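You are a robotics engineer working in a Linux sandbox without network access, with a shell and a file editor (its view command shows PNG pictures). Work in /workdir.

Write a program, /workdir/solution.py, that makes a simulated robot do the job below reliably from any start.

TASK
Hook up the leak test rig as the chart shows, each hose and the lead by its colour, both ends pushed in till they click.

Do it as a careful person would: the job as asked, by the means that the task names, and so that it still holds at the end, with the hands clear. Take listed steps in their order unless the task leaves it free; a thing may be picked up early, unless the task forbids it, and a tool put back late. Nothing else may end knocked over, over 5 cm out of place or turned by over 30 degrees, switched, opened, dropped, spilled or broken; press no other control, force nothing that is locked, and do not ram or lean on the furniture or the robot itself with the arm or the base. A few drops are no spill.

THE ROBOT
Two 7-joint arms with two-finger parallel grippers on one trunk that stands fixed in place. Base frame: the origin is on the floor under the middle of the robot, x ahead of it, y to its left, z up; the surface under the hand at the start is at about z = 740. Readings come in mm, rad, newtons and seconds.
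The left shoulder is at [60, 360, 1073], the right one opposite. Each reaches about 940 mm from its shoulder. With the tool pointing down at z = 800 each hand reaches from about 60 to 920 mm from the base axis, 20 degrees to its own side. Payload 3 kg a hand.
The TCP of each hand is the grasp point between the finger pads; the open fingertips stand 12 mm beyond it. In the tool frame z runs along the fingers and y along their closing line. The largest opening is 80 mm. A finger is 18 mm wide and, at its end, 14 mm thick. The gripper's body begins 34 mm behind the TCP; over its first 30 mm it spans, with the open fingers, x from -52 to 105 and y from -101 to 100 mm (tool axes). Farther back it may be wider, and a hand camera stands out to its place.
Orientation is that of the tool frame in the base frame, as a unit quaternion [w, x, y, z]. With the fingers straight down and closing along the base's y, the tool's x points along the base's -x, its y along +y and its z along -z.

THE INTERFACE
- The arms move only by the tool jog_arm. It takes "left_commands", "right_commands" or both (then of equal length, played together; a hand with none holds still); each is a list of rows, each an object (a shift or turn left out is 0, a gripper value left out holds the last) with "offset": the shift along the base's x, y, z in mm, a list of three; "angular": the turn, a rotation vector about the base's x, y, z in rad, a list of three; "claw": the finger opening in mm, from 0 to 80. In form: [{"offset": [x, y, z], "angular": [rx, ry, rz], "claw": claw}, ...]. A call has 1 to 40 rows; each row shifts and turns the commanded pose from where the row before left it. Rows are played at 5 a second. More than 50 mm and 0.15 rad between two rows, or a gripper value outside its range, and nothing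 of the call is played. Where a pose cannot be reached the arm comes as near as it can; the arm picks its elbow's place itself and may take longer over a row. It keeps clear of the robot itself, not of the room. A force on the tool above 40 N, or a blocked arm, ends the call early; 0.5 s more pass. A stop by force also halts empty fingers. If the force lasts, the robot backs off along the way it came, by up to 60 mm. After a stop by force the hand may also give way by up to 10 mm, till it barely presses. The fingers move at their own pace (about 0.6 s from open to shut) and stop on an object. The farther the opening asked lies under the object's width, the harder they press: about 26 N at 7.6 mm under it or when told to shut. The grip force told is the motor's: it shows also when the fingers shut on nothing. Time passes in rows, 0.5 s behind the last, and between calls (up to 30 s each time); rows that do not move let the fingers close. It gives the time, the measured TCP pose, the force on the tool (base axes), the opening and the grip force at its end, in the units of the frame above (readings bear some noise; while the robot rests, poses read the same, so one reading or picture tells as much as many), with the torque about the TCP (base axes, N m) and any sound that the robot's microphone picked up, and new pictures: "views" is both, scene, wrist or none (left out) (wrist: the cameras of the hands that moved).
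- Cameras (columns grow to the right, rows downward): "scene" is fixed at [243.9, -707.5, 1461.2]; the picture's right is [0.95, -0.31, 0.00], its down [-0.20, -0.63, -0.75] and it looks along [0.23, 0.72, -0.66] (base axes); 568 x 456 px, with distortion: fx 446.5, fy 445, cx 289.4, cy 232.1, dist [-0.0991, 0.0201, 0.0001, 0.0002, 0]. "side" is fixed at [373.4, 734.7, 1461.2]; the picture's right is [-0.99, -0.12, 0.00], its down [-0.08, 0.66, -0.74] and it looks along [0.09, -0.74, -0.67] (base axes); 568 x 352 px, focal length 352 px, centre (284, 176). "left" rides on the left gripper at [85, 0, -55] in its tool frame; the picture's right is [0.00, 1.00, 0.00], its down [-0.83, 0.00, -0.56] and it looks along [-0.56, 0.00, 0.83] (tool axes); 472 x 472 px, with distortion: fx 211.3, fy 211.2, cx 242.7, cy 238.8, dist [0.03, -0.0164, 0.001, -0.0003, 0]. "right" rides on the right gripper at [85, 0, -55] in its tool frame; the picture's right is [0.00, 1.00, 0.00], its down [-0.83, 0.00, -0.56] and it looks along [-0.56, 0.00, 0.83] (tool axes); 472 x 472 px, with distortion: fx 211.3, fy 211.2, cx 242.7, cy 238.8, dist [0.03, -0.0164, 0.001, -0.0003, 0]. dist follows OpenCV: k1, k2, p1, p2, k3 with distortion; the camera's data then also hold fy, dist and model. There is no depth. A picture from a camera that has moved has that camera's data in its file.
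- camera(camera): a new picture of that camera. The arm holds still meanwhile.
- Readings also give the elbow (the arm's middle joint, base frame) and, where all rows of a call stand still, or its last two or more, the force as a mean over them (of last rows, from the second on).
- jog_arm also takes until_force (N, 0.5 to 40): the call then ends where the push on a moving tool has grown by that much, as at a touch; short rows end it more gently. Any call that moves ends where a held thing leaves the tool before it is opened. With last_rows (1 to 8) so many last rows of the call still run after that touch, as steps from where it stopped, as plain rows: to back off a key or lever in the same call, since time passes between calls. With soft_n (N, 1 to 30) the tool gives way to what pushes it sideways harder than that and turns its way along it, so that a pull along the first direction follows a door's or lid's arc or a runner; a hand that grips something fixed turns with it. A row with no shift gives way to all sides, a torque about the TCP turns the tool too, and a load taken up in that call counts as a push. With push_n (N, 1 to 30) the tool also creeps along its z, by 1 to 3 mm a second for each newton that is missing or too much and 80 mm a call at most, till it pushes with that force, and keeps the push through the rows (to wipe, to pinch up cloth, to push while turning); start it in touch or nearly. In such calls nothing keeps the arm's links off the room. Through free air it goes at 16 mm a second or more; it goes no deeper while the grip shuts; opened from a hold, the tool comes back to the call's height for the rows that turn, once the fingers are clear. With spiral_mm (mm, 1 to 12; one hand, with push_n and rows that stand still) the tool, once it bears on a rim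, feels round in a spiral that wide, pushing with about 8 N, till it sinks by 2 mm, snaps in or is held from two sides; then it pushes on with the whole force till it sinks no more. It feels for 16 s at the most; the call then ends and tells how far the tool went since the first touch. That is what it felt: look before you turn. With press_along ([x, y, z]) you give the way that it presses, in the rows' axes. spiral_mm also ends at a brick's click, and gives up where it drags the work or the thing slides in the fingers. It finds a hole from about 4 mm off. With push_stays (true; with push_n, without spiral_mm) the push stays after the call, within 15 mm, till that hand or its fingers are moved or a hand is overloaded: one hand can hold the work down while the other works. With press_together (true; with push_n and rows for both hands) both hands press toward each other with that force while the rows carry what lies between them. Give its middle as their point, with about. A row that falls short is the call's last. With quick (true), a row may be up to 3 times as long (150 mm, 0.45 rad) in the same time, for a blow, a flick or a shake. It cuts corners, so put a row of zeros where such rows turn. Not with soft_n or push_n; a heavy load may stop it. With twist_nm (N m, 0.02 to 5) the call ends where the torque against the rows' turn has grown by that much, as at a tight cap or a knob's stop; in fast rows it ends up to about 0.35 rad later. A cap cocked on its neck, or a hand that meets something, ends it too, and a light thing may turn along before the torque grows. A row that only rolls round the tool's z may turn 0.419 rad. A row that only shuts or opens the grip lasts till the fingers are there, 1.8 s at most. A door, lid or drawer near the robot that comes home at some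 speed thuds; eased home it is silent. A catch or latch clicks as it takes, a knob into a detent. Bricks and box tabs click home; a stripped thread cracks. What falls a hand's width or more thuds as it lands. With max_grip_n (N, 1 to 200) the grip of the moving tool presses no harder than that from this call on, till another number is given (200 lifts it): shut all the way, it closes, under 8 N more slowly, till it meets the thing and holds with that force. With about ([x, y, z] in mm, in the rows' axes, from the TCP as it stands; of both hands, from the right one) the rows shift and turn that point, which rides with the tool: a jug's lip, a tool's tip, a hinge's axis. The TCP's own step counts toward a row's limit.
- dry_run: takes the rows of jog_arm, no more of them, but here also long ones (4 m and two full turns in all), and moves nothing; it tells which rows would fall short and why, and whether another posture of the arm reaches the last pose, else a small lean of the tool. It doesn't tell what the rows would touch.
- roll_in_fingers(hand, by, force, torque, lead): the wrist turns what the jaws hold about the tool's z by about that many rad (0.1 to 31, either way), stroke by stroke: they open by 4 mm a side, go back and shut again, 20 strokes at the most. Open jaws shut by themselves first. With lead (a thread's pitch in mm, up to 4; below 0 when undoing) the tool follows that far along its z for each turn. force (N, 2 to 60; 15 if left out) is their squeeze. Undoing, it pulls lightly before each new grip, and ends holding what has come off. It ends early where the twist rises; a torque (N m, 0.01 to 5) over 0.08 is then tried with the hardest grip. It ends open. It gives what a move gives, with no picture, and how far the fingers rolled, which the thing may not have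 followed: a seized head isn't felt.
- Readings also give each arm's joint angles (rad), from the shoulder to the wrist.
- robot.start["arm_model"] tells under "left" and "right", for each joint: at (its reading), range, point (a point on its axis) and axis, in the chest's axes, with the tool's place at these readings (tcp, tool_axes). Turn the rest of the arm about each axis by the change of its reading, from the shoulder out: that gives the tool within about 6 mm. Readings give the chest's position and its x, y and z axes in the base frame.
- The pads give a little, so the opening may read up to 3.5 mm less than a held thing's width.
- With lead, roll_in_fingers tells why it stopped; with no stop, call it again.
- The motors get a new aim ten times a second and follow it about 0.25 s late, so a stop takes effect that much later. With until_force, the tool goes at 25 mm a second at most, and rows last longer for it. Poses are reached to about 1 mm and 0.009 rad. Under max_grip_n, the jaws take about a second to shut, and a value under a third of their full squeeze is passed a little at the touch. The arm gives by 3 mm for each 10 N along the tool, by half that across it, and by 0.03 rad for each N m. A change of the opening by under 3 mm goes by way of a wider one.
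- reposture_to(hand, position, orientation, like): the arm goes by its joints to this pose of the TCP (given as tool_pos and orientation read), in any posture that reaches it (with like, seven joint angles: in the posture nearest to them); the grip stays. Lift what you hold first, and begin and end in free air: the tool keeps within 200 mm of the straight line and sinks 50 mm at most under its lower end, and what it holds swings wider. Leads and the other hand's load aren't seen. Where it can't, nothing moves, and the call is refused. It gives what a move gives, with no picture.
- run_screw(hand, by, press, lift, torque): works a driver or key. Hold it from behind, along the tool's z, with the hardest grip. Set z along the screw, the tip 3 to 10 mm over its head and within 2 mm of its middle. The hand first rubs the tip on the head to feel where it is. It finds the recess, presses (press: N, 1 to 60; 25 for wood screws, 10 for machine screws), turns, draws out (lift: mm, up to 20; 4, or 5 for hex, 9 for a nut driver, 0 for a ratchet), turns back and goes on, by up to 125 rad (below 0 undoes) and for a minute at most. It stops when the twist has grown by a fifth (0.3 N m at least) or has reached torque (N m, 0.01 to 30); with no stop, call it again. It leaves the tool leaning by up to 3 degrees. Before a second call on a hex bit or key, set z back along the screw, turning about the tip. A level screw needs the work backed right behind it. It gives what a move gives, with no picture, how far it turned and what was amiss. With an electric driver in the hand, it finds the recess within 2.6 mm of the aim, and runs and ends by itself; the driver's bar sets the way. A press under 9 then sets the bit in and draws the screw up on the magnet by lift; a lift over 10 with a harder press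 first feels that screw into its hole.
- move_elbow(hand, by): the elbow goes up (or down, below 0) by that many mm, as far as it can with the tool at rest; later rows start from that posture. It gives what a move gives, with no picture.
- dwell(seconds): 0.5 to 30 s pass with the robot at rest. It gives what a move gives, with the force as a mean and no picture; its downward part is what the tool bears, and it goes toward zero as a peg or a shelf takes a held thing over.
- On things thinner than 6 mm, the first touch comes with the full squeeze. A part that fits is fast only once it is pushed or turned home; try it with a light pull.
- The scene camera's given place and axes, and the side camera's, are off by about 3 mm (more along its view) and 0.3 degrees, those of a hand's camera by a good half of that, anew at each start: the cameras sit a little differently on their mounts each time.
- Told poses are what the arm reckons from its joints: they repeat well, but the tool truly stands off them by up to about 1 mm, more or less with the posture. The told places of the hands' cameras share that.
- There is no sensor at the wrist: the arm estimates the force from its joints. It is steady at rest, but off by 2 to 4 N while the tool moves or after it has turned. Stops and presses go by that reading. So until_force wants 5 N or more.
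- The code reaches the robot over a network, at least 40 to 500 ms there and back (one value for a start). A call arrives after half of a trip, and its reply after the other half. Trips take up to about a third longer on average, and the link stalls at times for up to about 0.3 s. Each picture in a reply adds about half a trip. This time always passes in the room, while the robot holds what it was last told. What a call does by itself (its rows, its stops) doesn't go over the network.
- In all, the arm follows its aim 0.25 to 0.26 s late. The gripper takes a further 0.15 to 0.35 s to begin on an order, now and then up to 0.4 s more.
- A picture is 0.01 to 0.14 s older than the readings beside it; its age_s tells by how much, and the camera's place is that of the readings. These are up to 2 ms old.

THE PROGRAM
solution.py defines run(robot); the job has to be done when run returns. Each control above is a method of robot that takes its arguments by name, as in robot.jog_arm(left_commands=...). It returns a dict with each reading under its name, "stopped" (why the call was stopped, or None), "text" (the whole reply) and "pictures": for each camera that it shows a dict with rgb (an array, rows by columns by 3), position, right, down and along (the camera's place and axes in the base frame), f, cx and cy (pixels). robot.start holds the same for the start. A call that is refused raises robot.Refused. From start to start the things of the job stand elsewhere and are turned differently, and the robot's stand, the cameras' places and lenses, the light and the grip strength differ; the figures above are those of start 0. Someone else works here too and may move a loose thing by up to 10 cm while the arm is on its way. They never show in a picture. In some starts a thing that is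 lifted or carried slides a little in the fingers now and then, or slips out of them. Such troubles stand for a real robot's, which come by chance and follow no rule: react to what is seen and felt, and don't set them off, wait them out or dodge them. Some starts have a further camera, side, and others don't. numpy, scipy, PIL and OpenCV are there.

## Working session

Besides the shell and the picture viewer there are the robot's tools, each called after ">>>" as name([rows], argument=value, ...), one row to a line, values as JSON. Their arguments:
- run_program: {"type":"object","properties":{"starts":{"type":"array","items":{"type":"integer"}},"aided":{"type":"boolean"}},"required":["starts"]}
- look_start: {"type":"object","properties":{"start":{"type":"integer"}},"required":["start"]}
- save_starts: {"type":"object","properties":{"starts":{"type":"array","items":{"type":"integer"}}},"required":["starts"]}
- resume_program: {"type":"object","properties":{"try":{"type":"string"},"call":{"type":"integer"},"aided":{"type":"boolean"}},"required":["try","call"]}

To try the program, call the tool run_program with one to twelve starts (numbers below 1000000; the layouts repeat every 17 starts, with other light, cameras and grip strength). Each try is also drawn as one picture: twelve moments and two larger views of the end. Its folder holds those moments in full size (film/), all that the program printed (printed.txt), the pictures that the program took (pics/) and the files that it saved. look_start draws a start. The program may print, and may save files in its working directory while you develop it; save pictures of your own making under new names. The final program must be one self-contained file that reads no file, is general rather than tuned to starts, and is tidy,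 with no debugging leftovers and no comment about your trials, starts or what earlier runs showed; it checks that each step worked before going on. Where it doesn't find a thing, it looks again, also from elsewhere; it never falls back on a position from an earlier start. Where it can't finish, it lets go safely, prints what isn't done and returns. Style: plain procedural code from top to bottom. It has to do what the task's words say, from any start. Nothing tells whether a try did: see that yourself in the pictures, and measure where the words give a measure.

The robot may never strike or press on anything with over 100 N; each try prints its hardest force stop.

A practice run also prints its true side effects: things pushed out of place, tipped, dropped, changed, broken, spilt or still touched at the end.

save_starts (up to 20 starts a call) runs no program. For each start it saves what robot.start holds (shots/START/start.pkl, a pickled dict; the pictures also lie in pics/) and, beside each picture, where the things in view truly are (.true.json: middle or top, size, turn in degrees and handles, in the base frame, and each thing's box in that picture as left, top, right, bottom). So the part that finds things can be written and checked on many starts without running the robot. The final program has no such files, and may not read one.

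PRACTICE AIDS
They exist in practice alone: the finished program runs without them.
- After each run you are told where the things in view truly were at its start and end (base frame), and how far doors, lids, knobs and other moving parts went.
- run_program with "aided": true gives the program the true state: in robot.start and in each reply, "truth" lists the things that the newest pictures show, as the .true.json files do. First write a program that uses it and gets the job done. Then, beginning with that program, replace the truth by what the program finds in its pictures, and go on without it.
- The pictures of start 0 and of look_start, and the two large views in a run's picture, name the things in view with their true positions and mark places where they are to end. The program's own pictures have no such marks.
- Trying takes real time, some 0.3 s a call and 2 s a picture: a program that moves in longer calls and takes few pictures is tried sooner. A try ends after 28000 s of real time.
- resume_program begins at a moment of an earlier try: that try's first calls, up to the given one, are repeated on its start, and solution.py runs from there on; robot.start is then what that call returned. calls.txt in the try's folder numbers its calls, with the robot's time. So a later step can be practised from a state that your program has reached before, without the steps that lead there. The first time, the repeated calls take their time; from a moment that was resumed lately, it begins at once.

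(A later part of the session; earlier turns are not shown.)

```bash
cd /workdir && cat src/p1_geometry.py src/p2_arms.py
```

```text
"""Hook up the leak test rig as its chart shows.

The hand cameras find the ports and read the chart. The hoses are drawn apart to
their own sides, and then each end is picked up and pushed in till it clicks.

Lengths are in mm, angles in degrees. All work is done in the rig's frame: x into
the devices and zero at their fronts, y to the left along the row of ports and zero
at its middle, z up from the bench. A pose is (x, y, z, heading, lean): the hand's
camera lies toward the heading, and the fingers lean toward it.
"""
from collections import Counter
from itertools import groupby, product
from types import SimpleNamespace

import cv2
import numpy as np
from scipy import ndimage
from scipy.sparse import coo_matrix
from scipy.sparse.csgraph import dijkstra
from scipy.spatial.transform import Rotation

HANDS = ("left", "right")
SIDE = {"left": 1, "right": -1}
COLOURS = ("yellow", "red", "blue", "green", "black")
HUES = np.array([(0.32, 0.16, -0.48), (0.41, -0.19, -0.21), (-0.36, -0.06, 0.42), (-0.19, 0.26, -0.07)])

BENCH_HEIGHT = 740.0    # in the base frame, roughly
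PORTS = 10
PORT_HEIGHT = 50.0
RADIUS = 7.5            # of a coupling's body
BODY = 28.0             # length of a coupling's body
FERRULE = 10.0
PIN = {"yellow": 16.0, "red": 16.0, "blue": 16.0, "green": 16.0, "black": 11.0}
HOSE = 440.0            # length between the ferrules
GRIP_BACK = 7.0         # of the TCP behind the middle of a coupling's body
STAND_OFF = -66.0       # x of the TCP from where a coupling is aimed at its port
CARRY = 95.0            # height of the TCP on the way to a port
HIGH = 240.0            # height from which the hands look and change their posture
CELL = 2.0              # of the bench map
LINK = 10.0             # between the points of a hose's line
LEAST_EASE = 0.045      # rad that a posture must keep from trouble
SURE = 0.55             # the least score of a coupling in a picture


class Trouble(Exception):
    """A step did not work as planned."""


# ---------------------------------------------------------------- geometry

def unit(heading):
    """The level direction of a heading."""
    angle = np.radians(heading)
    return np.stack([np.cos(angle), np.sin(angle)], -1)


def heading_of(vector):
    return np.degrees(np.arctan2(vector[..., 1], vector[..., 0]))


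def wrap(angle):
    return (angle + 180) % 360 - 180


def tool_axes(poses):
    """The tool's axes, as matrix columns, for one pose or for an array of them."""
    poses = np.asarray(poses, float)
    heading, lean = np.radians(poses[..., 3]), np.radians(poses[..., 4])
    c, s, cl, sl = np.cos(heading), np.sin(heading), np.cos(lean), np.sin(lean)
    return np.stack([np.stack([c * cl, s * cl, sl], -1),
                     np.stack([s, -c, 0 * c], -1),
                     np.stack([c * sl, s * sl, -cl], -1)], -1)


def between(waypoints, step, turn):
    """Poses along the waypoints, at most step mm and turn degrees apart, without the first."""
    waypoints = np.asarray(waypoints, float)
    poses = []
    for start, end in zip(waypoints, waypoints[1:]):
        change = end - start
        count = max(1, int(np.ceil(max(np.linalg.norm(change[:3]) / step, np.hypot(*change[3:]) / turn))))
        poses += [start + change * k / count for k in range(1, count + 1)]
    return np.array(poses)


def grid(*ranges):
    return np.stack(np.meshgrid(*ranges, indexing="ij"), -1)


# ---------------------------------------------------------------- pictures

def take_picture(job, hand):
    """A picture from a hand's camera, with the camera's place in the rig's frame."""
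    data = job.robot.camera(camera=hand)["pictures"][hand]
    return SimpleNamespace(
        rgb=np.asarray(data["rgb"], np.float32),
        place=(np.asarray(data["position"]) - job.origin) @ job.axes,
        axes=np.array([data["right"], data["down"], data["along"]]) @ job.axes,
        focal=np.array([data["f"], data.get("fy", data["f"])]),
        centre=np.array([data["cx"], data["cy"]]),
        dist=np.asarray(data.get("dist", np.zeros(5)), float),
        tool=measured_pose(job, hand), gap=job.reading[hand + "_finger_gap"])


def project(picture, points):
    """The pixels at which points show; far outside the picture for those out of view."""
    local = (np.asarray(points, float) - picture.place) @ picture.axes.T
    depth = np.maximum(local[..., 2], 1e-3)
    x, y = local[..., 0] / depth, local[..., 1] / depth
    k1, k2, p1, p2, k3 = picture.dist
    r2 = np.minimum(x * x + y * y, 3.0)
    gain = 1 + r2 * (k1 + r2 * (k2 + r2 * k3))
    bent = np.stack([x * gain + 2 * p1 * x * y + p2 * (r2 + 2 * x * x),
                     y * gain + p1 * (r2 + 2 * y * y) + 2 * p2 * x * y], -1)
    return np.clip(bent * picture.focal + picture.centre, -3000, 3000)


def sample(image, pixels):
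    """The image's values at an array of pixels; zero outside it."""
    flat = pixels.reshape(-1, 2).astype(np.float32)
    count = len(flat)
    flat = np.vstack([flat, np.zeros((-count % 1000, 2), np.float32)]).reshape(-1, 1000, 2)
    values = cv2.remap(image, flat, None, cv2.INTER_LINEAR, borderMode=cv2.BORDER_CONSTANT)
    return values.reshape(-1, *image.shape[2:])[:count].reshape(*pixels.shape[:-1], *image.shape[2:])


def box_points(xs, ys, zs, spacing):
    """Points along the edges of a box."""
    lines = [np.linspace(low, high, int(np.ceil(abs(high - low) / spacing)) + 1) for low, high in (xs, ys, zs)]
    edges = grid(lines[0], ys, zs), grid(xs, lines[1], zs), grid(xs, ys, lines[2])
    return np.unique(np.vstack([edge.reshape(-1, 3) for edge in edges]), axis=0)


def open_view(picture):
    """1 where the picture shows the room, 0 where the hand itself is in the way."""
    view = np.ones(picture.rgb.shape[:2], np.float32)
    parts = [box_points((-30, 30), (-101, 101), (-34, -45), 10)]
    for sign in (1, -1):
        inner = picture.gap / 2 - 1.5
        parts.append(box_points((-11, 11), (sign * inner, sign * (inner + 17)), (14, -9), 10))
        parts.append(np.vstack([parts[-1][parts[-1][:, 2] < -8],
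                                box_points((-13, 13), (sign * (inner + 2), sign * (inner + 31)), (-28, -40), 10)]))
    tcp, axes = picture.tool
    for part in parts:
        hull = cv2.convexHull(project(picture, tcp + part @ axes.T).round().astype(np.int32))
        cv2.fillConvexPoly(view, hull, 0)
    view[:2], view[-2:], view[:, :2], view[:, -2:] = 0, 0, 0, 0
    return cv2.erode(view, np.ones((5, 5)))


def find_tints(picture, window):
    """How much each pixel has of each hose colour, against its surroundings, and last whether it is in view."""
    view, rgb = open_view(picture), picture.rgb + 1
    balanced = rgb / np.median((rgb / rgb.mean(2, keepdims=True))[view > 0], 0)
    ratio = balanced / (cv2.medianBlur(np.minimum(balanced.mean(2), 255).astype(np.uint8), window)[..., None] + 1.0)
    level = ratio.mean(2, keepdims=True)
    chroma = ratio - level
    size, full = np.linalg.norm(chroma, axis=2, keepdims=True) + 1e-6, np.linalg.norm(HUES, axis=1)
    likeness = chroma @ HUES.T / size / full
    coloured = size / full * np.clip((likeness - 0.85) / 0.08, 0, 1)
    black = (0.8 - level) / 0.45 * np.clip((0.3 - size / level) / 0.12, 0, 1)
    tints = np.clip(np.dstack([coloured, black, np.ones_like(level)]), 0, 1)
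    picture.tints = (tints * view[..., None]).astype(np.float32)
    return picture


def tints_at(picture, points, channels):
    return sample(np.ascontiguousarray(picture.tints[..., channels]), project(picture, points))


def peaks(score, spacing, least):
    """Indices of the local maxima of a map that exceed least, best first."""
    found = np.argwhere((score == ndimage.maximum_filter(score, spacing)) & (score > least))
    return found[np.argsort(-score[tuple(found.T)])]


# ---------------------------------------------------------------- arms

def measured_pose(job, hand):
    """The TCP and the tool's axes as last read."""
    w, x, y, z = job.reading[hand + "_orientation"]
    tcp = (np.asarray(job.reading[hand + "_tool_pos"]) - job.origin) @ job.axes
    return tcp, job.axes.T @ Rotation.from_quat([x, y, z, w]).as_matrix()


def pose_of(tcp, axes, near=0.0):
    """The pose of a TCP and tool axes, with its heading within half a turn of near."""
    heading = heading_of(np.array([-axes[1, 1], axes[0, 1]]))
    return np.array([*tcp, near + wrap(heading - near), np.degrees(np.arctan2(axes[2, 0], -axes[2, 2]))])


def where(job, hand, near=0.0):
    return pose_of(*measured_pose(job, hand), near)


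def arm_chain(job, hand, angles):
    """For rows of joint angles: the TCPs, tool axes, Jacobians and joint places."""
    model = job.robot.start["arm_model"][hand]
    chest = job.axes.T @ np.array(job.reading["chest axes"]).T
    turn = np.tile(chest, (len(angles), 1, 1))
    shift = np.tile((np.array(job.reading["chest position"]) - job.origin) @ job.axes, (len(angles), 1))
    axes, places = [], []
    for axis, point, change in zip(np.array(model["axis"]), np.array(model["point"]), (angles - model["at"]).T):
        axes.append(turn @ axis)
        places.append(turn @ point + shift)
        turn = turn @ Rotation.from_rotvec(change[:, None] * axis).as_matrix()
        shift = places[-1] - turn @ point
    tcp = turn @ model["tcp"] + shift
    axes, places = np.stack(axes, 1), np.stack(places, 1)
    jacobian = np.concatenate([np.cross(axes, tcp[:, None] - places) / 1000, axes], 2).transpose(0, 2, 1)
    return tcp, turn @ np.array(model["tool_axes"]).T, jacobian, places


def step_to(job, hand, angles, pose):
    """The least change of the joints that brings the tool to a near pose, as the arm makes it."""
    tcp, axes, jacobian, _ = arm_chain(job, hand, angles)
    twist = Rotation.from_matrix(tool_axes(pose) @ axes.transpose(0, 2, 1)).as_rotvec()
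    error = np.concatenate([(pose[:3] - tcp) / 1000, twist], 1)[..., None]
    across = jacobian.transpose(0, 2, 1)
    return angles + (across @ np.linalg.solve(jacobian @ across + 1e-4 * np.eye(6), error))[..., 0]


def postures_at(job, hand, pose):
    """Joint angles that reach a pose, with the elbow swung to all sides."""
    model = job.robot.start["arm_model"][hand]
    angles = np.array([model["at"]])
    tcp, axes, _, _ = arm_chain(job, hand, angles)
    start = pose_of(tcp[0], axes[0], 180 * SIDE[hand])
    end = np.array([*pose[:3], 60 * SIDE[hand] + wrap(pose[3] - 60 * SIDE[hand]), pose[4]])
    for point in [*between([start, end], 60, 15), end, end]:
        angles = step_to(job, hand, angles, point)
    found, angles, swing = [angles], np.vstack([angles, angles]), None
    for _ in range(30):
        free = np.linalg.svd(arm_chain(job, hand, angles)[2])[2][:, -1]
        swing = free * np.sign((free * (free[0] * [[1], [-1]] if swing is None else swing)).sum(1))[:, None]
        angles = step_to(job, hand, angles + 0.12 * swing, pose)
        found.append(angles)
    angles = step_to(job, hand, np.vstack(found), pose)
    middle = np.mean(model["range"], 1)
    return middle + np.radians(wrap(np.degrees(angles - middle)))


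def ease_of(job, hand, angles):
    """How far postures are from trouble, in rad: joint ends, a stretched arm, a stray elbow, the rig."""
    low, high = np.array(job.robot.start["arm_model"][hand]["range"]).T
    places = arm_chain(job, hand, angles)[3]
    shoulder, elbow, wrist = places[:, 0], places[:, 3], places[:, 4]
    forearm = np.stack([elbow, (elbow + wrist) / 2, wrist], 1)
    return np.min([np.minimum(angles - low, high - angles).min(1),
                   angles[:, 3] - 0.65,
                   (elbow[:, 2] - shoulder[:, 2] - 30) / 300,
                   (SIDE[hand] * (elbow[:, 1] - shoulder[:, 1]) + 300) / 300,
                   (distance_to_rig(job, forearm).min(1) - 75) / 100], 0)


def plan_posture(job, hand, waypoints):
    """The best posture in which to begin a path, and its merit; None if the arm cannot follow the path."""
    waypoints = np.asarray(waypoints, float)
    first = postures_at(job, hand, waypoints[0])
    angles, ease = first, ease_of(job, hand, first)
    for pose in between(waypoints[[0, *range(len(waypoints))]], 25, 7):
        keep = ease > LEAST_EASE
        if not keep.any():
            break
        first, before, ease = first[keep], angles[keep], ease[keep]
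        angles = step_to(job, hand, step_to(job, hand, before, pose), pose)
        missed = np.linalg.norm(arm_chain(job, hand, angles)[0] - pose[:3], axis=1) > 2
        rushed = np.abs(angles - before).max(1) > 0.45
        ease = np.where(missed | rushed, 0, np.minimum(ease, ease_of(job, hand, angles)))
    if ease.max() <= LEAST_EASE:
        return None, -np.inf
    oddness = np.linalg.norm(first - job.robot.start["arm_model"][hand]["at"], axis=1)
    merit = np.where(ease > LEAST_EASE, np.minimum(ease, 0.4) - 0.06 * oddness, -np.inf)
    return first[merit.argmax()], merit.max()


def choose_arm(job, waypoints):
    """The hand that follows a path best, and the posture to begin it in; None if neither can."""
    middle = np.mean(waypoints, 0)[1] + job.origin[1]
    plans = {hand: plan_posture(job, hand, waypoints) for hand in HANDS}
    hand = max(HANDS, key=lambda hand: plans[hand][1] + SIDE[hand] * middle / 1500)
    return None if plans[hand][0] is None else (hand, plans[hand][0])


def wrists_of(poses):
    return np.asarray(poses)[..., :3] - 210 * tool_axes(poses)[..., 2]


def out_of_reach(job, hand, poses, margin=0.0):
    """Roughly by how much poses are too near to a shoulder or too far from it."""
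    shoulder = arm_chain(job, hand, np.array([job.robot.start["arm_model"][hand]["at"]]))[3][0, 0]
    distance = np.linalg.norm(wrists_of(poses) - shoulder, axis=-1)
    return np.maximum(np.maximum(285 + margin - distance, distance - 735 + margin), 0)


def rows_through(job, hand, waypoints, step, turn):
    """The poses from a hand's present aim through waypoints, and the jog rows between them."""
    tcp, axes = job.aim[hand]
    poses = between([pose_of(tcp, axes, waypoints[0][3]), *waypoints], step, turn)
    rows = []
    for pose in poses:
        twist = Rotation.from_matrix(tool_axes(pose) @ axes.T).as_rotvec()
        rows.append({"offset": (job.axes @ (pose[:3] - tcp)).tolist(), "angular": (job.axes @ twist).tolist()})
        tcp, axes = pose[:3], tool_axes(pose)
    return poses, rows


def jog(job, hand, rows, **options):
    """Play rows with one hand. Gives the reason if they were stopped."""
    job.reading = job.robot.jog_arm(**{hand + "_commands": rows}, **options)
    job.heard += " " + str(job.reading.get("heard", ""))
    if job.reading["stopped"] or "push_n" in options:
        job.aim[hand] = measured_pose(job, hand)
    return job.reading["stopped"]


def move(job, hand, *waypoints, step=40.0, turn=7.5, claw=None, **options):
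    """Move a hand through waypoints. Gives the reason if it was stopped on the way."""
    poses, rows = rows_through(job, hand, waypoints, step, turn)
    if claw is not None:
        rows[0]["claw"] = float(claw)
    for begin in range(0, len(rows), 40):
        stopped = jog(job, hand, rows[begin:begin + 40], **options)
        if stopped:
            return stopped
        reached = poses[begin:begin + 40][-1]
        job.aim[hand] = reached[:3], tool_axes(reached)
    return None


def travel(job, hand, *waypoints, **options):
    """Move a hand through free air, and check that it arrived."""
    stopped = move(job, hand, *waypoints, **options)
    goal = np.asarray(waypoints[-1], float)
    if stopped or np.abs(where(job, hand, goal[3]) - goal).max() > 5:
        job.aim[hand] = measured_pose(job, hand)
        raise Trouble(f"the {hand} hand did not get where it should ({stopped or 'out of reach'})")


def set_fingers(job, hand, gap):
    """Open or shut the fingers. Gives their gap."""
    jog(job, hand, [{"claw": float(gap)}])
    return job.reading[hand + "_finger_gap"]


def check_reach(job, hand, waypoints):
    """Ask the robot whether a hand can follow waypoints from where it is."""
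    rows = rows_through(job, hand, waypoints, 150, 30)[1]
    text = job.robot.dry_run(**{hand + "_commands": rows[:40]})["text"]
    if "would fall short" in text:
        raise Trouble(text)


def take_posture(job, hand, pose, angles=None):
    """Bring an empty hand by its joints to a pose high above the bench."""
    if angles is None:
        angles = plan_posture(job, hand, [pose])[0]
    if angles is None:
        raise Trouble(f"the {hand} arm cannot reach {np.round(pose)}")
    x, y, z, w = Rotation.from_matrix(job.axes @ tool_axes(pose)).as_quat()
    try:
        job.reading = job.robot.reposture_to(hand=hand, position=(job.origin + job.axes @ pose[:3]).tolist(),
                                             orientation=[w, x, y, z], like=angles.tolist())
    except job.robot.Refused as refusal:
        raise Trouble(str(refusal)) from refusal
    job.aim[hand] = measured_pose(job, hand)
    if job.reading["stopped"] or np.linalg.norm(job.aim[hand][0] - pose[:3]) > 10:
        raise Trouble(f"the {hand} arm did not take its posture ({job.reading['stopped']})")


def distance_to_rig(job, points, plugs=()):
    """How far points are from the devices, the chart, the plugged couplings and those to come; below 0 inside."""
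    plugs = [((-BODY - FERRULE - 18, y - 10, PORT_HEIGHT - 20), (0, y + 10, PORT_HEIGHT + 9))
             for y in job.ports[sorted({*job.plugged, *plugs}), 1]]
    distance = np.full(points.shape[:-1], 1000, np.float32)
    points = np.ascontiguousarray(np.moveaxis(points, -1, 0), np.float32)
    for low, high in job.boxes + plugs:
        beyond = [np.maximum(low[k] - points[k], points[k] - high[k]) for k in range(3)]
        outside = np.sqrt(sum(np.maximum(part, 0) ** 2 for part in beyond))
        distance = np.minimum(distance, outside + np.minimum(np.maximum.reduce(beyond), 0))
    return distance
```

```bash
cd /workdir && cat src/p4_hoses.py
```

```text
# ---------------------------------------------------------------- finding the hoses

def coupling_score(picture, colour, poses):
    """How much the picture looks like a coupling of a colour at each pose (x, y, z, heading of the pin)."""
    own, brass = COLOURS.index(colour), COLOURS.index("yellow")
    parts = [(own, 1.0, grid(np.linspace(-12, 12, 7), (-6, -2, 2, 6))),          # body
             (own, -0.5, grid(np.linspace(-12, 12, 4), (-13.5, 13.5))),           # beside it
             (own, -0.3, grid((17.5,), (-8, -6, 6, 8))),                          # before it
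             (own, -0.3, grid((-17.5,), (-7, -3, 3, 7))),                         # ferrule
             (brass, 0.3, grid((18, 21, 23), (-1, 1))),                           # pin
             (own, 0.25, grid((-28, -32, -36, -40), (0,))),                       # hose
             (own, -0.25, grid((35, 39, 43), (0,)))]                              # beyond the pin
    offsets = [offsets.reshape(-1, 2) for _, _, offsets in parts]
    weights = np.concatenate([np.tile(np.eye(2)[int(channel != own)] * weight / len(part), (len(part), 1))
                              for (channel, weight, _), part in zip(parts, offsets)])
    tints = tints_at(picture, beside(poses, np.vstack(offsets)), [own, brass])
    return (tints * weights).sum((-1, -2))


def beside(poses, offsets):
    """The points that lie so far ahead and to the left of each pose (x, y, z, heading, ...)."""
    poses = np.asarray(poses, float)[..., None, :]
    flat = poses[..., :2] + offsets[:, :1] * unit(poses[..., 3]) + offsets[:, 1:] * unit(poses[..., 3] + 90)
    return np.concatenate([flat, np.broadcast_to(poses[..., 2:3], flat[..., :1].shape)], -1)


def fit_coupling(picture, colour, near, reach, swing):
    """The coupling's best pose within reach mm and swing degrees of a pose, and its score."""
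    for shifts, turns in ((np.arange(-reach, reach + 0.1, 2), np.arange(-swing, swing + 0.1, 10)),
                          (np.arange(-3, 3.1, 0.5), np.arange(-10, 11, 2))):
        poses = near + grid(shifts, shifts, [0], turns).reshape(-1, 4)
        score = coupling_score(picture, colour, poses)
        near = poses[score.argmax()]
    near = np.average(poses, 0, np.exp((score - score.max()) / 0.02))
    return np.array([*near[:3], wrap(near[3])]), score.max()


def nearest_view(pictures, points):
    """For each point, the number of the nearest picture that has it in open view."""
    return np.argmin([np.linalg.norm(points - picture.place, axis=-1) + 5000 * (1 - tints_at(picture, points, -1))
                      for picture in pictures], 0)


def find_bench(job, pictures):
    """The bench's front, left and right edges: the first sharp and lasting steps in colour."""
    def edge(points, way):
        picture = pictures[np.bincount(nearest_view(pictures, points[len(points) // 2])).argmax()]
        level = np.percentile(np.log(sample(picture.rgb, project(picture, points)) + 5), 70, 1)
        level = ndimage.median_filter(level, (31, 1), mode="nearest")
        steps = np.flatnonzero(np.abs(level[6:] - level[:-6]).max(1) > 0.2)
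        return points[steps[0] + 4 if len(steps) else -1, 0, way]

    front = edge(grid(np.arange(-60, -450, -1.0), np.arange(-150, 150, 5), [0])[:, :, 0], 0)
    left, right = (edge(grid(np.arange(front + 30, -40, 4), side * np.arange(400, 800.0), [0])[:, :, 0]
                        .transpose(1, 0, 2), 1) for side in (1, -1))
    job.bench = SimpleNamespace(front=front, left=left, right=right)


def bench_map(job, pictures):
    """The bench seen from above: each cell's place, and its share of each colour."""
    cells = grid(np.arange(job.bench.front + 3, 160, CELL), np.arange(job.bench.right + 3, job.bench.left - 3, CELL),
                 [4.0])[:, :, 0]
    view = nearest_view(pictures, cells)
    tints = np.zeros((*cells.shape[:2], len(COLOURS)), np.float32)
    for number, picture in enumerate(pictures):
        tints[view == number] = tints_at(picture, cells[view == number], slice(len(COLOURS)))
    tints[(cells[..., 0] > 6) & (np.abs(cells[..., 1]) < job.ports[0, 1] + 130)] = 0
    return cells, tints


def loose_couplings(pictures, cells, tint, colour, count, plugs):
    """The poses of up to count couplings of a colour that lie on the bench."""
    blobs = cv2.GaussianBlur(cv2.erode(tint, np.ones((4, 4))), (0, 0), 2.5)
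    fits = []
    for cell in peaks(blobs, 9, 0.15)[:7]:
        near = np.array([*cells[tuple(cell)][:2], RADIUS + 1, 0])
        if all(np.linalg.norm(near[:2] - plug) > 35 for plug in plugs):
            fits.append(fit_coupling(pictures[nearest_view(pictures, near[None, :3])[0]], colour, near, 6, 175))
    found = []
    for pose, score in sorted(fits, key=lambda fit: -fit[1]):
        if score > SURE and all(np.linalg.norm(pose[:2] - other[:2]) > 17 for other in found):
            found.append(pose)
    return found[:count]


def trace_hose(cells, tint, start, end=None):
    """The way along a colour from one place to another, or else to where the colour ends."""
    number = np.arange(tint.size).reshape(tint.shape)
    cost = 1 + 30 * (1 - np.minimum(cv2.GaussianBlur(tint, (0, 0), 0.8) / 0.55, 1)) ** 2 + 2 * (1 - tint)
    pairs = [(number[1:], number[:-1], 1), (number[:, 1:], number[:, :-1], 1),
             (number[1:, 1:], number[:-1, :-1], 1.41), (number[1:, :-1], number[:-1, 1:], 1.41)]
    first, second = (np.concatenate([pair[k].ravel() for pair in pairs]) for k in (0, 1))
    length = np.concatenate([np.full(pair[0].size, pair[2] * CELL / 2) for pair in pairs])
    graph = coo_matrix((length * (cost.flat[first] + cost.flat[second]), (first, second)), (tint.size, tint.size))
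    places = cells[..., :2].reshape(-1, 2)
    total, before = dijkstra(graph, False, np.linalg.norm(places - start, axis=1).argmin(), True)
    if end is None:
        way = [np.argmax(total * (total < 5 * HOSE) * (tint.ravel() > 0.6))]
    else:
        way = [np.linalg.norm(places - end, axis=1).argmin()]
    while before[way[-1]] >= 0:
        way.append(before[way[-1]])
    smooth = ndimage.gaussian_filter1d(places[way[::-1]], 2.5, axis=0, mode="nearest")
    return np.vstack([start, smooth, places[way[0]]])


def resample(points):
    """Points one link apart along a line."""
    along = np.concatenate([[0], np.cumsum(np.linalg.norm(np.diff(points, axis=0), axis=1))])
    marks = np.linspace(0, along[-1], max(int(round(along[-1] / LINK)), 2) + 1)
    return np.stack([np.interp(marks, along, points[:, k]) for k in (0, 1)], 1)


def seen_on_bench(pictures, point):
    """Where on the bench map a point above the bench shows."""
    place = pictures[nearest_view(pictures, point[None])[0]].place
    return (place + (point - place) * (place[2] - 4) / (place[2] - point[2]))[:2]


def find_hose(job, hose, pictures, cells, tint):
    """Note a hose's loose couplings and its line from end to end. Tells whether all of it was seen.

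    End 0 is for the inner port and end 1 for the outer one. An end is None if it is plugged in or not seen.
    """
    plugged = [port in job.plugged for port in hose.ports]
    plugs = [job.ports[port] for port in hose.ports if port in job.plugged]
    loose = loose_couplings(pictures, cells, tint, hose.colour, 2 - len(plugs),
                            [seen_on_bench(pictures, plug - (BODY / 2, 0, 0)) for plug in plugs])
    loose.sort(key=lambda pose: hose.side * pose[1])
    tails = [pose[:2] for pose in loose] + [seen_on_bench(pictures, plug - (BODY + FERRULE, 0, 0)) for plug in plugs]
    hose.ends, hose.line = [None, None], None
    if not tails:
        return False
    way = hose.line = resample(trace_hose(cells, tint, *tails))
    for pose, stub in zip(loose, (way[:5], way[:-6:-1])):
        if unit(pose[3]) @ (stub[-1] - stub[0]) > 0:
            pose[3] = wrap(pose[3] + 180)
    hose.ends = (loose + [None, None])[:2]
    starts_at_outer_end = plugged[0] == bool(loose) if any(plugged) else hose.side * (way[0, 1] - way[-1, 1]) > 0
    if starts_at_outer_end and len(loose) < 2 and not all(plugged):
        hose.ends, hose.line = hose.ends[::-1], hose.line[::-1]
    return len(tails) == 2


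def look_pose(hand, y=410.0, x=-134.0):
    """A pose from which a hand looks down on the bench; as given, the one where it waits while idle."""
    return np.array([x, y * SIDE[hand], HIGH, 180, 4])


def go_to_look(job, hand, *place):
    pose = look_pose(hand, *place)
    if np.abs(where(job, hand, 180) - pose).max() > 5:
        take_posture(job, hand, pose)
    if job.reading[hand + "_finger_gap"] < 70:
        set_fingers(job, hand, 80)


def survey(job, hand):
    """Find all hoses anew, looking again from elsewhere if an end does not show. The given hand moves first."""
    other = HANDS[hand == "left"]
    for middle, outer, x in ((0, 410, -134), (90, 330, -100), (-70, 480, -150)):
        pictures = []
        for looker, y in ((hand, middle), (hand, outer), (other, outer)):
            go_to_look(job, looker, y, x)
            pictures.append(find_tints(take_picture(job, looker), 51))
        if job.bench is None:
            find_bench(job, pictures)
        check_plugs(job, pictures)
        cells, tints = bench_map(job, pictures)
        if all([find_hose(job, job.hoses[colour], pictures, cells, tints[..., k]) for k, colour in enumerate(COLOURS)]):
            break
    for looker in HANDS:
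        go_to_look(job, looker)


def check_plugs(job, pictures):
    """Strike off the ports whose couplings no longer sit in them."""
    for hose in job.hoses.values():
        for port in job.plugged & set(hose.ports):
            seat = np.array([-BODY / 2, *job.ports[port, 1:], 0])
            pose, score = fit_coupling(pictures[nearest_view(pictures, seat[None, :3])[0]], hose.colour, seat, 14, 0)
            if score < 0.35:
                job.plugged.discard(port)
```

```bash
cd /workdir && cat src/p5_plan.py
```

```text
# ---------------------------------------------------------------- planning

def hand_points():
    """Points on the outside of a hand, in the tool's frame."""
    ring = unit(np.arange(0, 360, 22.5))
    return np.vstack([box_points((-9, 9), (-28, 28), (12, -10), 28),                     # fingertips
                      box_points((-28, 28), (-101, 101), (-34, -100), 24),               # body
                      box_points((-52, -40), (-22, 22), (-46, -82), 24),                 # connector
                      [(x, y, z) for x, z in ((75, -64), (95, -51), (111, -70), (93, -84)) for y in (-21, 0, 21)],
                      np.insert(60 * ring, 2, -100, 1), np.insert(85 * ring, 2, -135, 1)])


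HAND_POINTS = hand_points()


def hand_room(job, poses, plugs=()):
    """The least distance between the rig and a hand at each pose."""
    poses = np.asarray(poses, float)
    points = poses[..., None, :3] + HAND_POINTS @ np.swapaxes(tool_axes(poses), -1, -2)
    return distance_to_rig(job, points, plugs).min(-1)


def touch_height(lean):
    """The TCP's height when the fingertips touch the bench."""
    return 12 * np.cos(np.radians(lean)) + 9 * np.abs(np.sin(np.radians(lean)))


def at_height(pose, z):
    return np.array([pose[0], pose[1], z, pose[3], pose[4]])


def line_from(hose, end):
    return hose.line[::-1] if end else hose.line


def clutter(job, hose, end, spared):
    """Discs (x, y, radius) that cover the hoses and couplings, but for a slice of one hose counted from an end."""
    discs = [np.array([(1e4, 1e4, 0.0)])]
    for other in job.hoses.values():
        if other.line is not None:
            line = np.delete(line_from(hose, end), spared, 0) if other is hose else other.line
            discs.append(np.insert(line, 2, 4.0, 1))
        for number, pose in enumerate(other.ends):
            if pose is not None and not (other is hose and number == end):
                along = np.array([-7, 0, 7, 19, 26])
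                discs.append(np.column_stack([pose[:2] + along[:, None] * unit(pose[3]), (9, 9, 9, 4, 4)]))
    return np.vstack(discs)


def room_in(discs, poses, behind, ahead, aside):
    """The least distance between the discs and a patch of bench around each pose."""
    poses = np.asarray(poses, float)[..., None, :]
    offset = discs[:, :2] - poses[..., :2]
    along, across = ((offset * unit(poses[..., 3] + turn)).sum(-1) for turn in (0, 90))
    beyond = np.maximum(-behind - along, along - ahead), np.abs(across) - np.asarray(aside)[..., None]
    outside = np.hypot(*np.maximum(beyond, 0)) + np.minimum(np.maximum(*beyond), 0)
    return (outside - discs[:, 2]).min(-1)


def grasp_of(couplings, lean):
    """The poses in which the hand takes couplings (x, y, z, heading) to plug them in."""
    place = couplings[..., :2] - GRIP_BACK * unit(couplings[..., 3])
    return np.stack(np.broadcast_arrays(place[..., 0], place[..., 1], touch_height(lean), couplings[..., 3], lean), -1)


def grasp_room(job, hose, end, grasps):
    """How far other things lie from the fingers at each grasp, and from the coupling that they take."""
    discs = clutter(job, hose, end, slice(9))
    return np.minimum(room_in(discs, grasps, 13, 14, 27), room_in(discs, grasps, 28, 30, 4))


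def seated_pose(job, port):
    """The hand's pose with a coupling home in a port, leaning enough for the camera to clear the device."""
    poses = np.array([(-BODY / 2 - GRIP_BACK, job.ports[port, 1], touch_height(lean) + PORT_HEIGHT - RADIUS + 1, 0, lean)
                      for lean in (35, 39, 43)])
    room = hand_room(SimpleNamespace(**{**vars(job), "plugged": set()}), poses)
    return poses[np.argmax(np.minimum(room, 5))]


def way_down(job, pose):
    """The waypoints from high above the bench down to a pose; the last but one is for a close look."""
    start = np.array([np.clip(pose[0], -120, -100), pose[1], HIGH, *pose[3:]])
    above = [at_height(pose, 190)] if pose[0] > -120 else []
    return [start, *above, at_height(pose, 80 if hand_room(job, pose) > 12 else 140), pose]


def way_up(pose):
    """The waypoints from a pose to a height from which the arm may change its posture."""
    top = np.array([np.clip(pose[0], -120, -70), pose[1], HIGH - 10, pose[3], pose[4] / 4])
    return [at_height(pose, 110), at_height(pose, 190), top] if pose[0] > -120 else [at_height(pose, 110), top]


def way_out(seated):
    """The waypoints by which the open hand leaves a port."""
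    return [seated + (-16, 0, 50, 0, -8), np.array([-65, seated[1], HIGH - 10, 0, 5])]


def missed_at(hose, place):
    """Whether the fingers have failed at this place of a hose more than once."""
    return sum(np.linalg.norm(miss - place[:2]) < 15 for miss in hose.misses) > 1


def plan_plug(job, hose, end, coupling):
    """A plan to take a coupling and carry it before its port, or None if it cannot be taken where it lies."""
    if coupling is None or missed_at(hose, coupling):
        return None
    seated = seated_pose(job, hose.ports[end])
    grasp = grasp_of(coupling, seated[4])
    if hand_room(job, grasp) < 7 or grasp_room(job, hose, end, grasp) < 1 or coupling[0] < job.bench.front + 8:
        return None
    lifted, before = at_height(grasp, CARRY), np.array([STAND_OFF, *seated[1:]])
    over = at_height(before, CARRY) - (4, 0, 0, 0, 15)
    for x in (None, -135, -200):
        detour = [np.array([min(x, lifted[0]), *lifted[1:]]),
                  np.array([x, (lifted[1] + over[1]) / 2, CARRY, grasp[3] / 3, over[4]])] if x else []
        carry = [lifted, *detour, over, before]
        if hand_room(job, between(carry[:-1], 15, 8)).min() > 6:
            arm = choose_arm(job, [*way_down(job, grasp), *carry, seated + (6, 0, 0, 0, 0), *way_out(seated)])
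            if arm:
                return SimpleNamespace(kind="plug", hose=hose, end=end, index=0, anchor=coupling, pose=grasp, gap=26,
                                       carry=carry, hand=arm[0], angles=arm[1])
    return None


def holds_for(job, hose, end):
    """The ways to get hold of a hose, best first for moving an end: by the coupling, pinched, or raked from behind."""
    line, holds = line_from(hose, end), []

    def add(kind, index, anchor, place, turn, lean, gap, cost):
        pose = np.array([*place, touch_height(lean), wrap(turn), lean])
        if anchor[0] > job.bench.front + 8 and not missed_at(hose, anchor):
            holds.append(SimpleNamespace(kind=kind, hose=hose, end=end, index=index, anchor=anchor, pose=pose, gap=gap,
                                         cost=cost + LINK * index))

    for index, coupling in ((0, hose.ends[end]), (len(line) - 1, hose.ends[1 - end])):
        for skew, flip, lean in product((0, 25, -25), (0, 180), (0, 35)) if coupling is not None else ():
            turn = coupling[3] + skew + flip
            add("coupling", index, coupling, coupling[:2] - lean / 12 * unit(turn), turn, lean, 26 + abs(skew) / 2,
                abs(skew) + lean / 5)
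    for index in range(5, len(line) - (17 if hose.ports[1 - end] in job.plugged else 5), 2):
        anchor = np.array([*line[index], 3, heading_of(line[index - 2] - line[index + 2])])
        for skew, flip in product((0, 20, -20, 40, -40), (0, 180)):
            add("pinch", index, anchor, line[index], anchor[3] + skew + flip, 0, 16 + abs(skew) / 2.2, 1.5 * abs(skew))
        if line[index, 0] > -110 and abs(unit(anchor[3])[0]) < 0.6:
            back = line[index - 2:index + 3, 0].max()
            for turn, lean, behind in ((180, -24, 12), (0, 35, 10), (0, 43, 9)):
                add("rake", index, anchor, (back + behind, line[index, 1]), turn, lean, 0, 130)
    if not holds:
        return []
    usable = []
    for hold, room in zip(holds, hand_room(job, [hold.pose for hold in holds])):
        if room > (4 if hold.kind == "rake" else 7):
            nearer = end if hold.index < len(line) / 2 else 1 - end
            index = min(hold.index, len(line) - 1 - hold.index)
            discs = clutter(job, hose, nearer, slice(max(index - 7, 0), index + 8))
            free = room_in(discs, hold.pose, 11, 11, hold.gap / 2 + 14)
            hold.cost += 4 * max(9 - free, 0) + 3 * max(15 - room, 0)
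            if hold.kind == "rake":
                hold.cost += 60 * (room_in(discs, at_height(hold.pose, 0) * (1, 1, 0, 0, 0), 100, 0, 20) < 0)
            if free > 1:
                usable.append(hold)
    return sorted(usable, key=lambda hold: hold.cost)


def share_of(moves, share):
    """So much of moves (x, y, turn) as is done at a share of the way: the hose leaves the devices early."""
    early = np.where(moves[..., 0] < 0, min(1, 3 * share), share)
    return np.stack([moves[..., 0] * early, moves[..., 1] * share, moves[..., 2] * share], -1)


def dragged(line, index, moves):
    """Where a hose comes to lie for each move of one of its points: it is stiff near there, and the rest trails."""
    chain = np.tile(line @ (1, 1j), (len(moves), 1))
    first, last = (0 if index <= 11 else index - 4), min(index + 5, len(line) - 1)
    middle, held = chain[0, index], chain[0, first:last + 1] - chain[0, index]
    for share in np.linspace(0, 1, 19)[1:]:
        x, y, turn = share_of(moves, share).T[..., None]
        chain[:, first:last + 1] = middle + x + 1j * y + held * np.exp(1j * np.radians(turn))
        for way, ends in ((1, range(last, len(line) - 1, 4)), (-1, range(first, 0, -4))):
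            for k in ends:
                count = min(4, len(line) - 1 - k if way > 0 else k)
                trail = np.exp(1j * np.angle(chain[:, k + way * count] - chain[:, k]))
                steps = np.arange(1, count + 1)
                chain[:, k + way * steps] = chain[:, k, None] + LINK * steps * trail[:, None]
    return np.stack([chain.real, chain.imag], -1)


def parking_y(job, hose):
    """Where a hose's outer end lies when the hose is drawn out to its own side."""
    return np.clip(job.ports[hose.ports[0], 1] + hose.side * (HOSE + 30), job.bench.right + 90, job.bench.left - 90)


def first_ends(lines):
    """The poses of the couplings at which lines begin."""
    heading = heading_of(lines[:, 0] - lines[:, 2])
    return np.column_stack([lines[:, 0], np.full(len(lines), RADIUS + 1), heading])


def lying_cost(job, hose, end, lines, plugs):
    """How badly each of the lines leaves a hose, and its given end, for being plugged in."""
    seated = seated_pose(job, hose.ports[end])
    grasps = grasp_of(first_ends(lines), seated[4])
    x, y = lines[..., 0], lines[..., 1]
    hands = [hand for hand in HANDS if out_of_reach(job, hand, seated) < 5] or HANDS
    cost = (3 * np.clip(20 - hand_room(job, grasps, plugs), 0, 90)
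            + 3 * np.clip(14 - grasp_room(job, hose, end, grasps), 0, 25)
            + np.min([out_of_reach(job, hand, grasps, 35) for hand in hands], 0)
            + 0.15 * np.abs(x[:, 0] + 175) + 0.5 * np.maximum(np.abs(grasps[:, 3]) - 100, 0)
            + 4 * np.maximum(job.bench.front + 40 - x, 0).max(1)
            + 4 * np.maximum(np.maximum(job.bench.right + 50 - y, y - job.bench.left + 50), 0).max(1)
            + 2 * np.maximum(x + 10, 0)[:, :20].max(1))
    if end == 0:
        return cost + 0.3 * np.abs(y[:, 0] - seated[1])
    if hose.ports[0] in job.plugged:
        return cost + 0.3 * np.abs(y[:, 0] - seated[1] - 130 * hose.side)
    return cost + np.abs(y[:, 0] - parking_y(job, hose))


def moves_for(job, hold):
    """The moves (x, y, turn) worth weighing for a hold."""
    hose, (x, y) = hold.hose, hold.anchor[:2]
    if hold.kind == "rake":
        return grid(np.arange(-135, -170, -15) - x, [0.0], [0.0]).reshape(-1, 3)
    parking = hold.end == 1 and hose.ports[0] not in job.plugged
    along = hose.side * np.arange(-50, 520, 25) if parking else np.arange(-150, 151, 25)
    square = wrap(90 * hose.side * (1 if hold.end else -1) - first_ends(line_from(hose, hold.end)[None])[0, 3])
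    turns = np.unique(np.clip([0, square, square - 25, square + 25], -70, 70).round(-1)) if hold.index <= 11 else [0]
    moves = grid(np.arange(job.bench.front + 43, -60, 20) - x, along, turns).reshape(-1, 3)
    if hose.ports[1 - hold.end] in job.plugged:
        plug = job.ports[hose.ports[1 - hold.end], :2] - (BODY + FERRULE, 0)
        slack = max(HOSE - 50 - LINK * hold.index, np.linalg.norm(hold.anchor[:2] - plug))
        moves = moves[np.linalg.norm(hold.anchor[:2] + moves[:, :2] - plug, axis=1) <= slack]
    return moves[np.hypot(moves[:, 0], moves[:, 1]) > 25]


def plan_pull(job, hose, end, plugs=()):
    """A plan to move a hose so that an end of it lies better, or None if none is found."""
    line = line_from(hose, end)
    present = lying_cost(job, hose, end, line[None], plugs)[0]
    holds = [hold for hold in holds_for(job, hose, end) if min(out_of_reach(job, hand, hold.pose) for hand in HANDS) < 10]
    for hold in holds[:6] + holds[6::6][:8]:
        moves = moves_for(job, hold)
        drops = hold.pose + np.insert(moves, [2, 3], 0, 1)
        reach = np.min([out_of_reach(job, hand, drops) + out_of_reach(job, hand, hold.pose) for hand in HANDS], 0)
        moves, drops = moves[reach < 10], drops[reach < 10]
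        if not len(moves):
            continue
        lines = dragged(line, hold.index, moves)
        discs = clutter(job, hose, end, slice(None))
        pushed = np.maximum(moves[:, :2] @ unit(heading_of(line[-1] - line[0])) - 40, 0) * (hold.index < len(line) - 12)
        cost = (lying_cost(job, hose, end, lines, plugs) + 0.08 * np.hypot(moves[:, 0], moves[:, 1])
                + 0.2 * np.abs(moves[:, 2]) + pushed + 2 * np.clip(5 - room_in(discs, drops, 11, 11, 27), 0, 15))
        if hold.kind != "rake" and hose.pulls[end] < 2:
            cost[cost > present - 10] = np.inf
        for best in np.argsort(cost)[:40:4]:
            lift = 0 if hold.kind == "rake" else 32
            hold.carry = [hold.pose + np.insert(share_of(moves[best], share), [2, 3], (lift, 0)) for share in (0, 1 / 3, 1)]
            if np.isfinite(cost[best]) and hand_room(job, between(hold.carry, 15, 8)).min() > 4:
                arm = choose_arm(job, [*way_down(job, hold.pose), *hold.carry, drops[best], *way_up(drops[best])])
                if arm:
                    hold.hand, hold.angles = arm
                    return hold
    return None


def next_plan(job):
    """The most urgent step that can be planned.

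    First the hoses are drawn apart, so that none will have to be threaded round another. Then the inner ends are
    fetched out and plugged in, and last the outer ends; each time from the outermost port inward.
    """
    hoses = [hose for hose in job.hoses.values() if hose.line is not None]
    ends = [(hose, end) for end in (0, 1)
            for hose in sorted(hoses, key=lambda hose: -abs(job.ports[hose.ports[end], 1]))
            if hose.ports[end] not in job.plugged]
    astray = [hose for hose in hoses if not job.plugged & set(hose.ports) and hose.pulls[1] < 4
              and hose.side * (parking_y(job, hose) - hose.line[-1, 1]) > (220 if hose.pulls[0] else 100)]
    for hose in sorted(astray, key=lambda hose: min([hold.cost for hold in holds_for(job, hose, 1)], default=np.inf)):
        plan = plan_pull(job, hose, 1)
        if plan:
            return plan
    earlier = []
    for hose, end in ends:
        if end == 0 and hose.pulls[0] < 4:
            grasp = grasp_of(first_ends(hose.line[None])[0], seated_pose(job, hose.ports[0])[4])
            plan = hand_room(job, grasp, earlier) < 8 and plan_pull(job, hose, 0, earlier)
            if plan:
                return plan
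            earlier.append(hose.ports[0])
    for hose, end in ends:
        plan = plan_plug(job, hose, end, hose.ends[end]) or (hose.pulls[end] < 9 and plan_pull(job, hose, end))
        if plan:
            return plan
    return None
```

```bash
cd /workdir && cat src/p6_act.py
```

```text
# ---------------------------------------------------------------- handling

def fit_hose(picture, colour, near):
    """The hose's best pose beside a pose (x, y, z, heading), and its score."""
    shifts = grid(np.arange(-10, 10.1, 0.5), np.arange(-15, 16, 5)).reshape(-1, 2)
    poses = near + np.column_stack([shifts[:, :1] * unit(near[3] + 90), 0 * shifts[:, 0], shifts[:, 1]])
    patch = grid(np.linspace(-12, 12, 9), (-1.5, 0, 1.5, -7, 7)).reshape(-1, 2)
    weights = np.where(np.abs(patch[:, 1]) < 2, 1 / 27, -0.3 / 18)
    score = tints_at(picture, beside(poses, patch), COLOURS.index(colour)) @ weights - 0.01 * np.abs(shifts[:, 0])
    return np.average(poses, 0, np.exp((score - score.max()) / 0.02)), score.max()


def aim_closely(job, plan):
    """Look at the place from just above it, and give the pose in which to take hold."""
    picture = find_tints(take_picture(job, plan.hand), 85)
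    if plan.kind in ("plug", "coupling"):
        seen, score = fit_coupling(picture, plan.hose.colour, plan.anchor, 10, 10)
    else:
        seen, score = fit_hose(picture, plan.hose.colour, plan.anchor)
    if score < (SURE if plan.kind in ("plug", "coupling") else 0.4):
        raise Trouble(f"the {plan.hose.colour} hose is not where it was seen")
    pose = plan.pose + np.array([*(seen - plan.anchor)[:2], 0, 0, 0])
    turned = pose + (0, 0, 0, np.clip(wrap(seen[3] - plan.anchor[3]), -8, 8), 0)
    if plan.kind != "rake" and hand_room(job, turned) > 6:
        return turned
    if hand_room(job, pose) < 2:
        raise Trouble("there is no room for the hand")
    return pose


def feel_down(job, hand, pose):
    """Lower the fingertips till they touch. Gives how far above the bench that was."""
    for _ in range(2):
        move(job, hand, at_height(pose, touch_height(pose[4]) - 6), step=4, until_force=6)
        height = where(job, hand)[2] - touch_height(pose[4])
        if height < 3.5:
            break
    return height


def holds_thing(job, plan):
    """Whether the fingers' gap fits what the plan takes hold of."""
    low, high = (11, 18) if plan.kind in ("plug", "coupling") else (0.6, 7.5)
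    return plan.kind == "rake" or low < job.reading[plan.hand + "_finger_gap"] < high


def take_hold(job, plan):
    """Bring the hand down to a hose and take hold of it. Gives the pose in which it did."""
    hand, other = plan.hand, HANDS[plan.hand == "left"]
    *above, close, _ = way_down(job, plan.pose)
    poses = np.array([plan.pose, *plan.carry])
    if (SIDE[other] * np.vstack([poses[:, :3], wrists_of(poses)])[:, 1]).max() > 140:
        take_posture(job, other, look_pose(other, 640))
    take_posture(job, hand, above[0], plan.angles)
    check_reach(job, hand, [*above[1:], close, plan.pose, *plan.carry])
    travel(job, hand, *above[1:], close)
    pose = aim_closely(job, plan)
    set_fingers(job, hand, plan.gap)
    travel(job, hand, at_height(pose, close[2]), *([at_height(pose, pose[2] + 25)] if close[2] < 100 else []), step=20)
    plan.hose.misses.append(plan.anchor[:2])
    if feel_down(job, hand, pose) > 3.5:
        raise Trouble("the fingers do not get down to the bench")
    pose[2] = where(job, hand)[2] + 1
    move(job, hand, pose)
    if plan.kind != "rake":
        set_fingers(job, hand, 0)
    if not holds_thing(job, plan):
        raise Trouble(f"the fingers did not get the {plan.hose.colour} hose alone")
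    plan.hose.misses.pop()
    return pose


def pull(job, plan):
    """Move a hose as planned and lay it down."""
    plan.hose.pulls[plan.end] += 1
    pose = take_hold(job, plan)
    rise = plan.carry[0][2] - plan.pose[2]
    drop = at_height(plan.carry[-1], pose[2])
    travel(job, plan.hand, at_height(pose, pose[2] + rise), *(at_height(way, pose[2] + rise) for way in plan.carry[1:]),
           step=12 if plan.kind == "rake" else 22, turn=6)
    if plan.kind != "rake":
        move(job, plan.hand, drop + (0, 0, 1.5, 0, 0), step=4, until_force=7)
        set_fingers(job, plan.hand, plan.gap + 4)
    travel(job, plan.hand, *way_up(drop))


def aim_at_port(job, plan, pose):
    """From before a port, see the held coupling and the port. Gives the hand's pose with the coupling home."""
    picture = find_tints(take_picture(job, plan.hand), 101)
    held, score = fit_coupling(picture, plan.hose.colour, np.array([pose[0] + GRIP_BACK, pose[1], PORT_HEIGHT, 0]), 10, 0)
    ahead = held[0] - pose[0]
    if score < SURE or not holds_thing(job, plan) or not 1 < ahead < 18:
        raise Trouble(f"the {plan.hose.colour} coupling does not sit right in the fingers")
    port, score = best_port(picture, job.ports[plan.hose.ports[plan.end]], np.eye(3)[1:], 8)
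    return np.array([-BODY / 2 - ahead, pose[1] + (port[1] - held[1]) * (score > 0.45), *pose[2:]])


def push_home(job, plan, home):
    """Push the held coupling into its port: straight, else feeling for the hole, else rocking it."""
    hand, inward = plan.hand, job.axes[:, 0].tolist()
    pin = np.array([PIN[plan.hose.colour], 0, 0, 0, 0])
    for rise in (0, -3, 3):
        aim = home + (0, 0, rise, 0, 0)
        travel(job, hand, aim - pin - (8, 0, 0, 0, 0), step=10)
        job.heard = ""
        move(job, hand, aim + (8, 0, 0, 0, 0), step=2, until_force=16)
        if "snap" not in job.heard:
            jog(job, hand, [{"offset": [0, 0, 0]}] * 5, push_n=16, spiral_mm=6, press_along=inward)
        for rock in (0.015, -0.015, -0.015, 0.015):
            if "snap" in job.heard or where(job, hand)[0] < home[0] - pin[0] + 2 or not holds_thing(job, plan):
                break
            jog(job, hand, [{"angular": (rock * job.axes[:, 1]).tolist()}] * 5, push_n=14, press_along=inward,
                about=(job.axes @ (-home[0], 0, PORT_HEIGHT - home[2])).tolist())
        if "snap" in job.heard and where(job, hand)[0] > home[0] - 7:
            return
        if not holds_thing(job, plan):
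            break
        move(job, hand, where(job, hand) - pin - (6, 0, 0, 0, 0), step=5)
    raise Trouble(f"the {plan.hose.colour} coupling did not click home")


def plug(job, plan):
    """Take a coupling and push it into its port till it clicks."""
    grasp = take_hold(job, plan)
    before = at_height(plan.carry[-1], grasp[2] + PORT_HEIGHT - RADIUS)
    travel(job, plan.hand, at_height(grasp, CARRY), *plan.carry[1:-1], before, step=22, turn=6)
    push_home(job, plan, aim_at_port(job, plan, before))
    job.plugged.add(plan.hose.ports[plan.end])
    set_fingers(job, plan.hand, 28)
    travel(job, plan.hand, *way_out(where(job, plan.hand)), step=25)


def let_go(job, hand):
    """After trouble: lay down on the bench whatever a hand holds, and raise the hand."""
    job.aim[hand] = measured_pose(job, hand)
    pose = where(job, hand)
    if pose[2] > HIGH - 30:
        return
    if 0.6 < job.reading[hand + "_finger_gap"] < 22 and job.reading[hand + "_finger_force"] > 5:
        if pose[2] > 30:
            move(job, hand, np.array([min(pose[0], -170), *pose[1:]]), step=12)
            feel_down(job, hand, where(job, hand))
        set_fingers(job, hand, 28)
    pose = where(job, hand)
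    back = pose - (12, 0, 0, 0, 0) if hand_room(job, pose) < 8 else pose
    move(job, hand, back + (0, 0, 12, 0, 0), *way_up(back), step=25)


# ---------------------------------------------------------------- the job

def hook_up(job):
    """Look, plan and act till every port is plugged, or nothing more can be done."""
    find_rig(job)
    go_to_look(job, "right")
    read_chart(job)
    hand, idle = "left", 0
    for _ in range(70):
        survey(job, hand)
        if len(job.plugged) == PORTS or idle > 2:
            return
        plan = next_plan(job)
        idle = 0 if plan else idle + 1
        if plan is None:
            for hose in job.hoses.values():
                hose.misses.clear()
            continue
        hand = plan.hand
        try:
            (plug if plan.kind == "plug" else pull)(job, plan)
        except Trouble as trouble:
            print("Looking again:", trouble)
            let_go(job, hand)


def run(robot):
    job = SimpleNamespace(robot=robot, reading=robot.start, origin=np.array([0, 0, BENCH_HEIGHT]), axes=np.eye(3),
                          ports=np.zeros((0, 3)), boxes=[], bench=None, hoses={}, plugged=set(), heard="")
    job.aim = {hand: measured_pose(job, hand) for hand in HANDS}
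    try:
        hook_up(job)
    except (Trouble, robot.Refused) as trouble:
        print("Stopped:", trouble)
        for hand in HANDS:
            let_go(job, hand)
    missing = [f"the {hose.colour} hose's {('inner', 'outer')[end]} end"
               for hose in job.hoses.values() for end in (0, 1) if hose.ports[end] not in job.plugged]
    if missing or not job.hoses:
        print("Not plugged in:", ", ".join(missing) or "all hoses")
    else:
        print("All ten ends have clicked home as the chart shows.")
```

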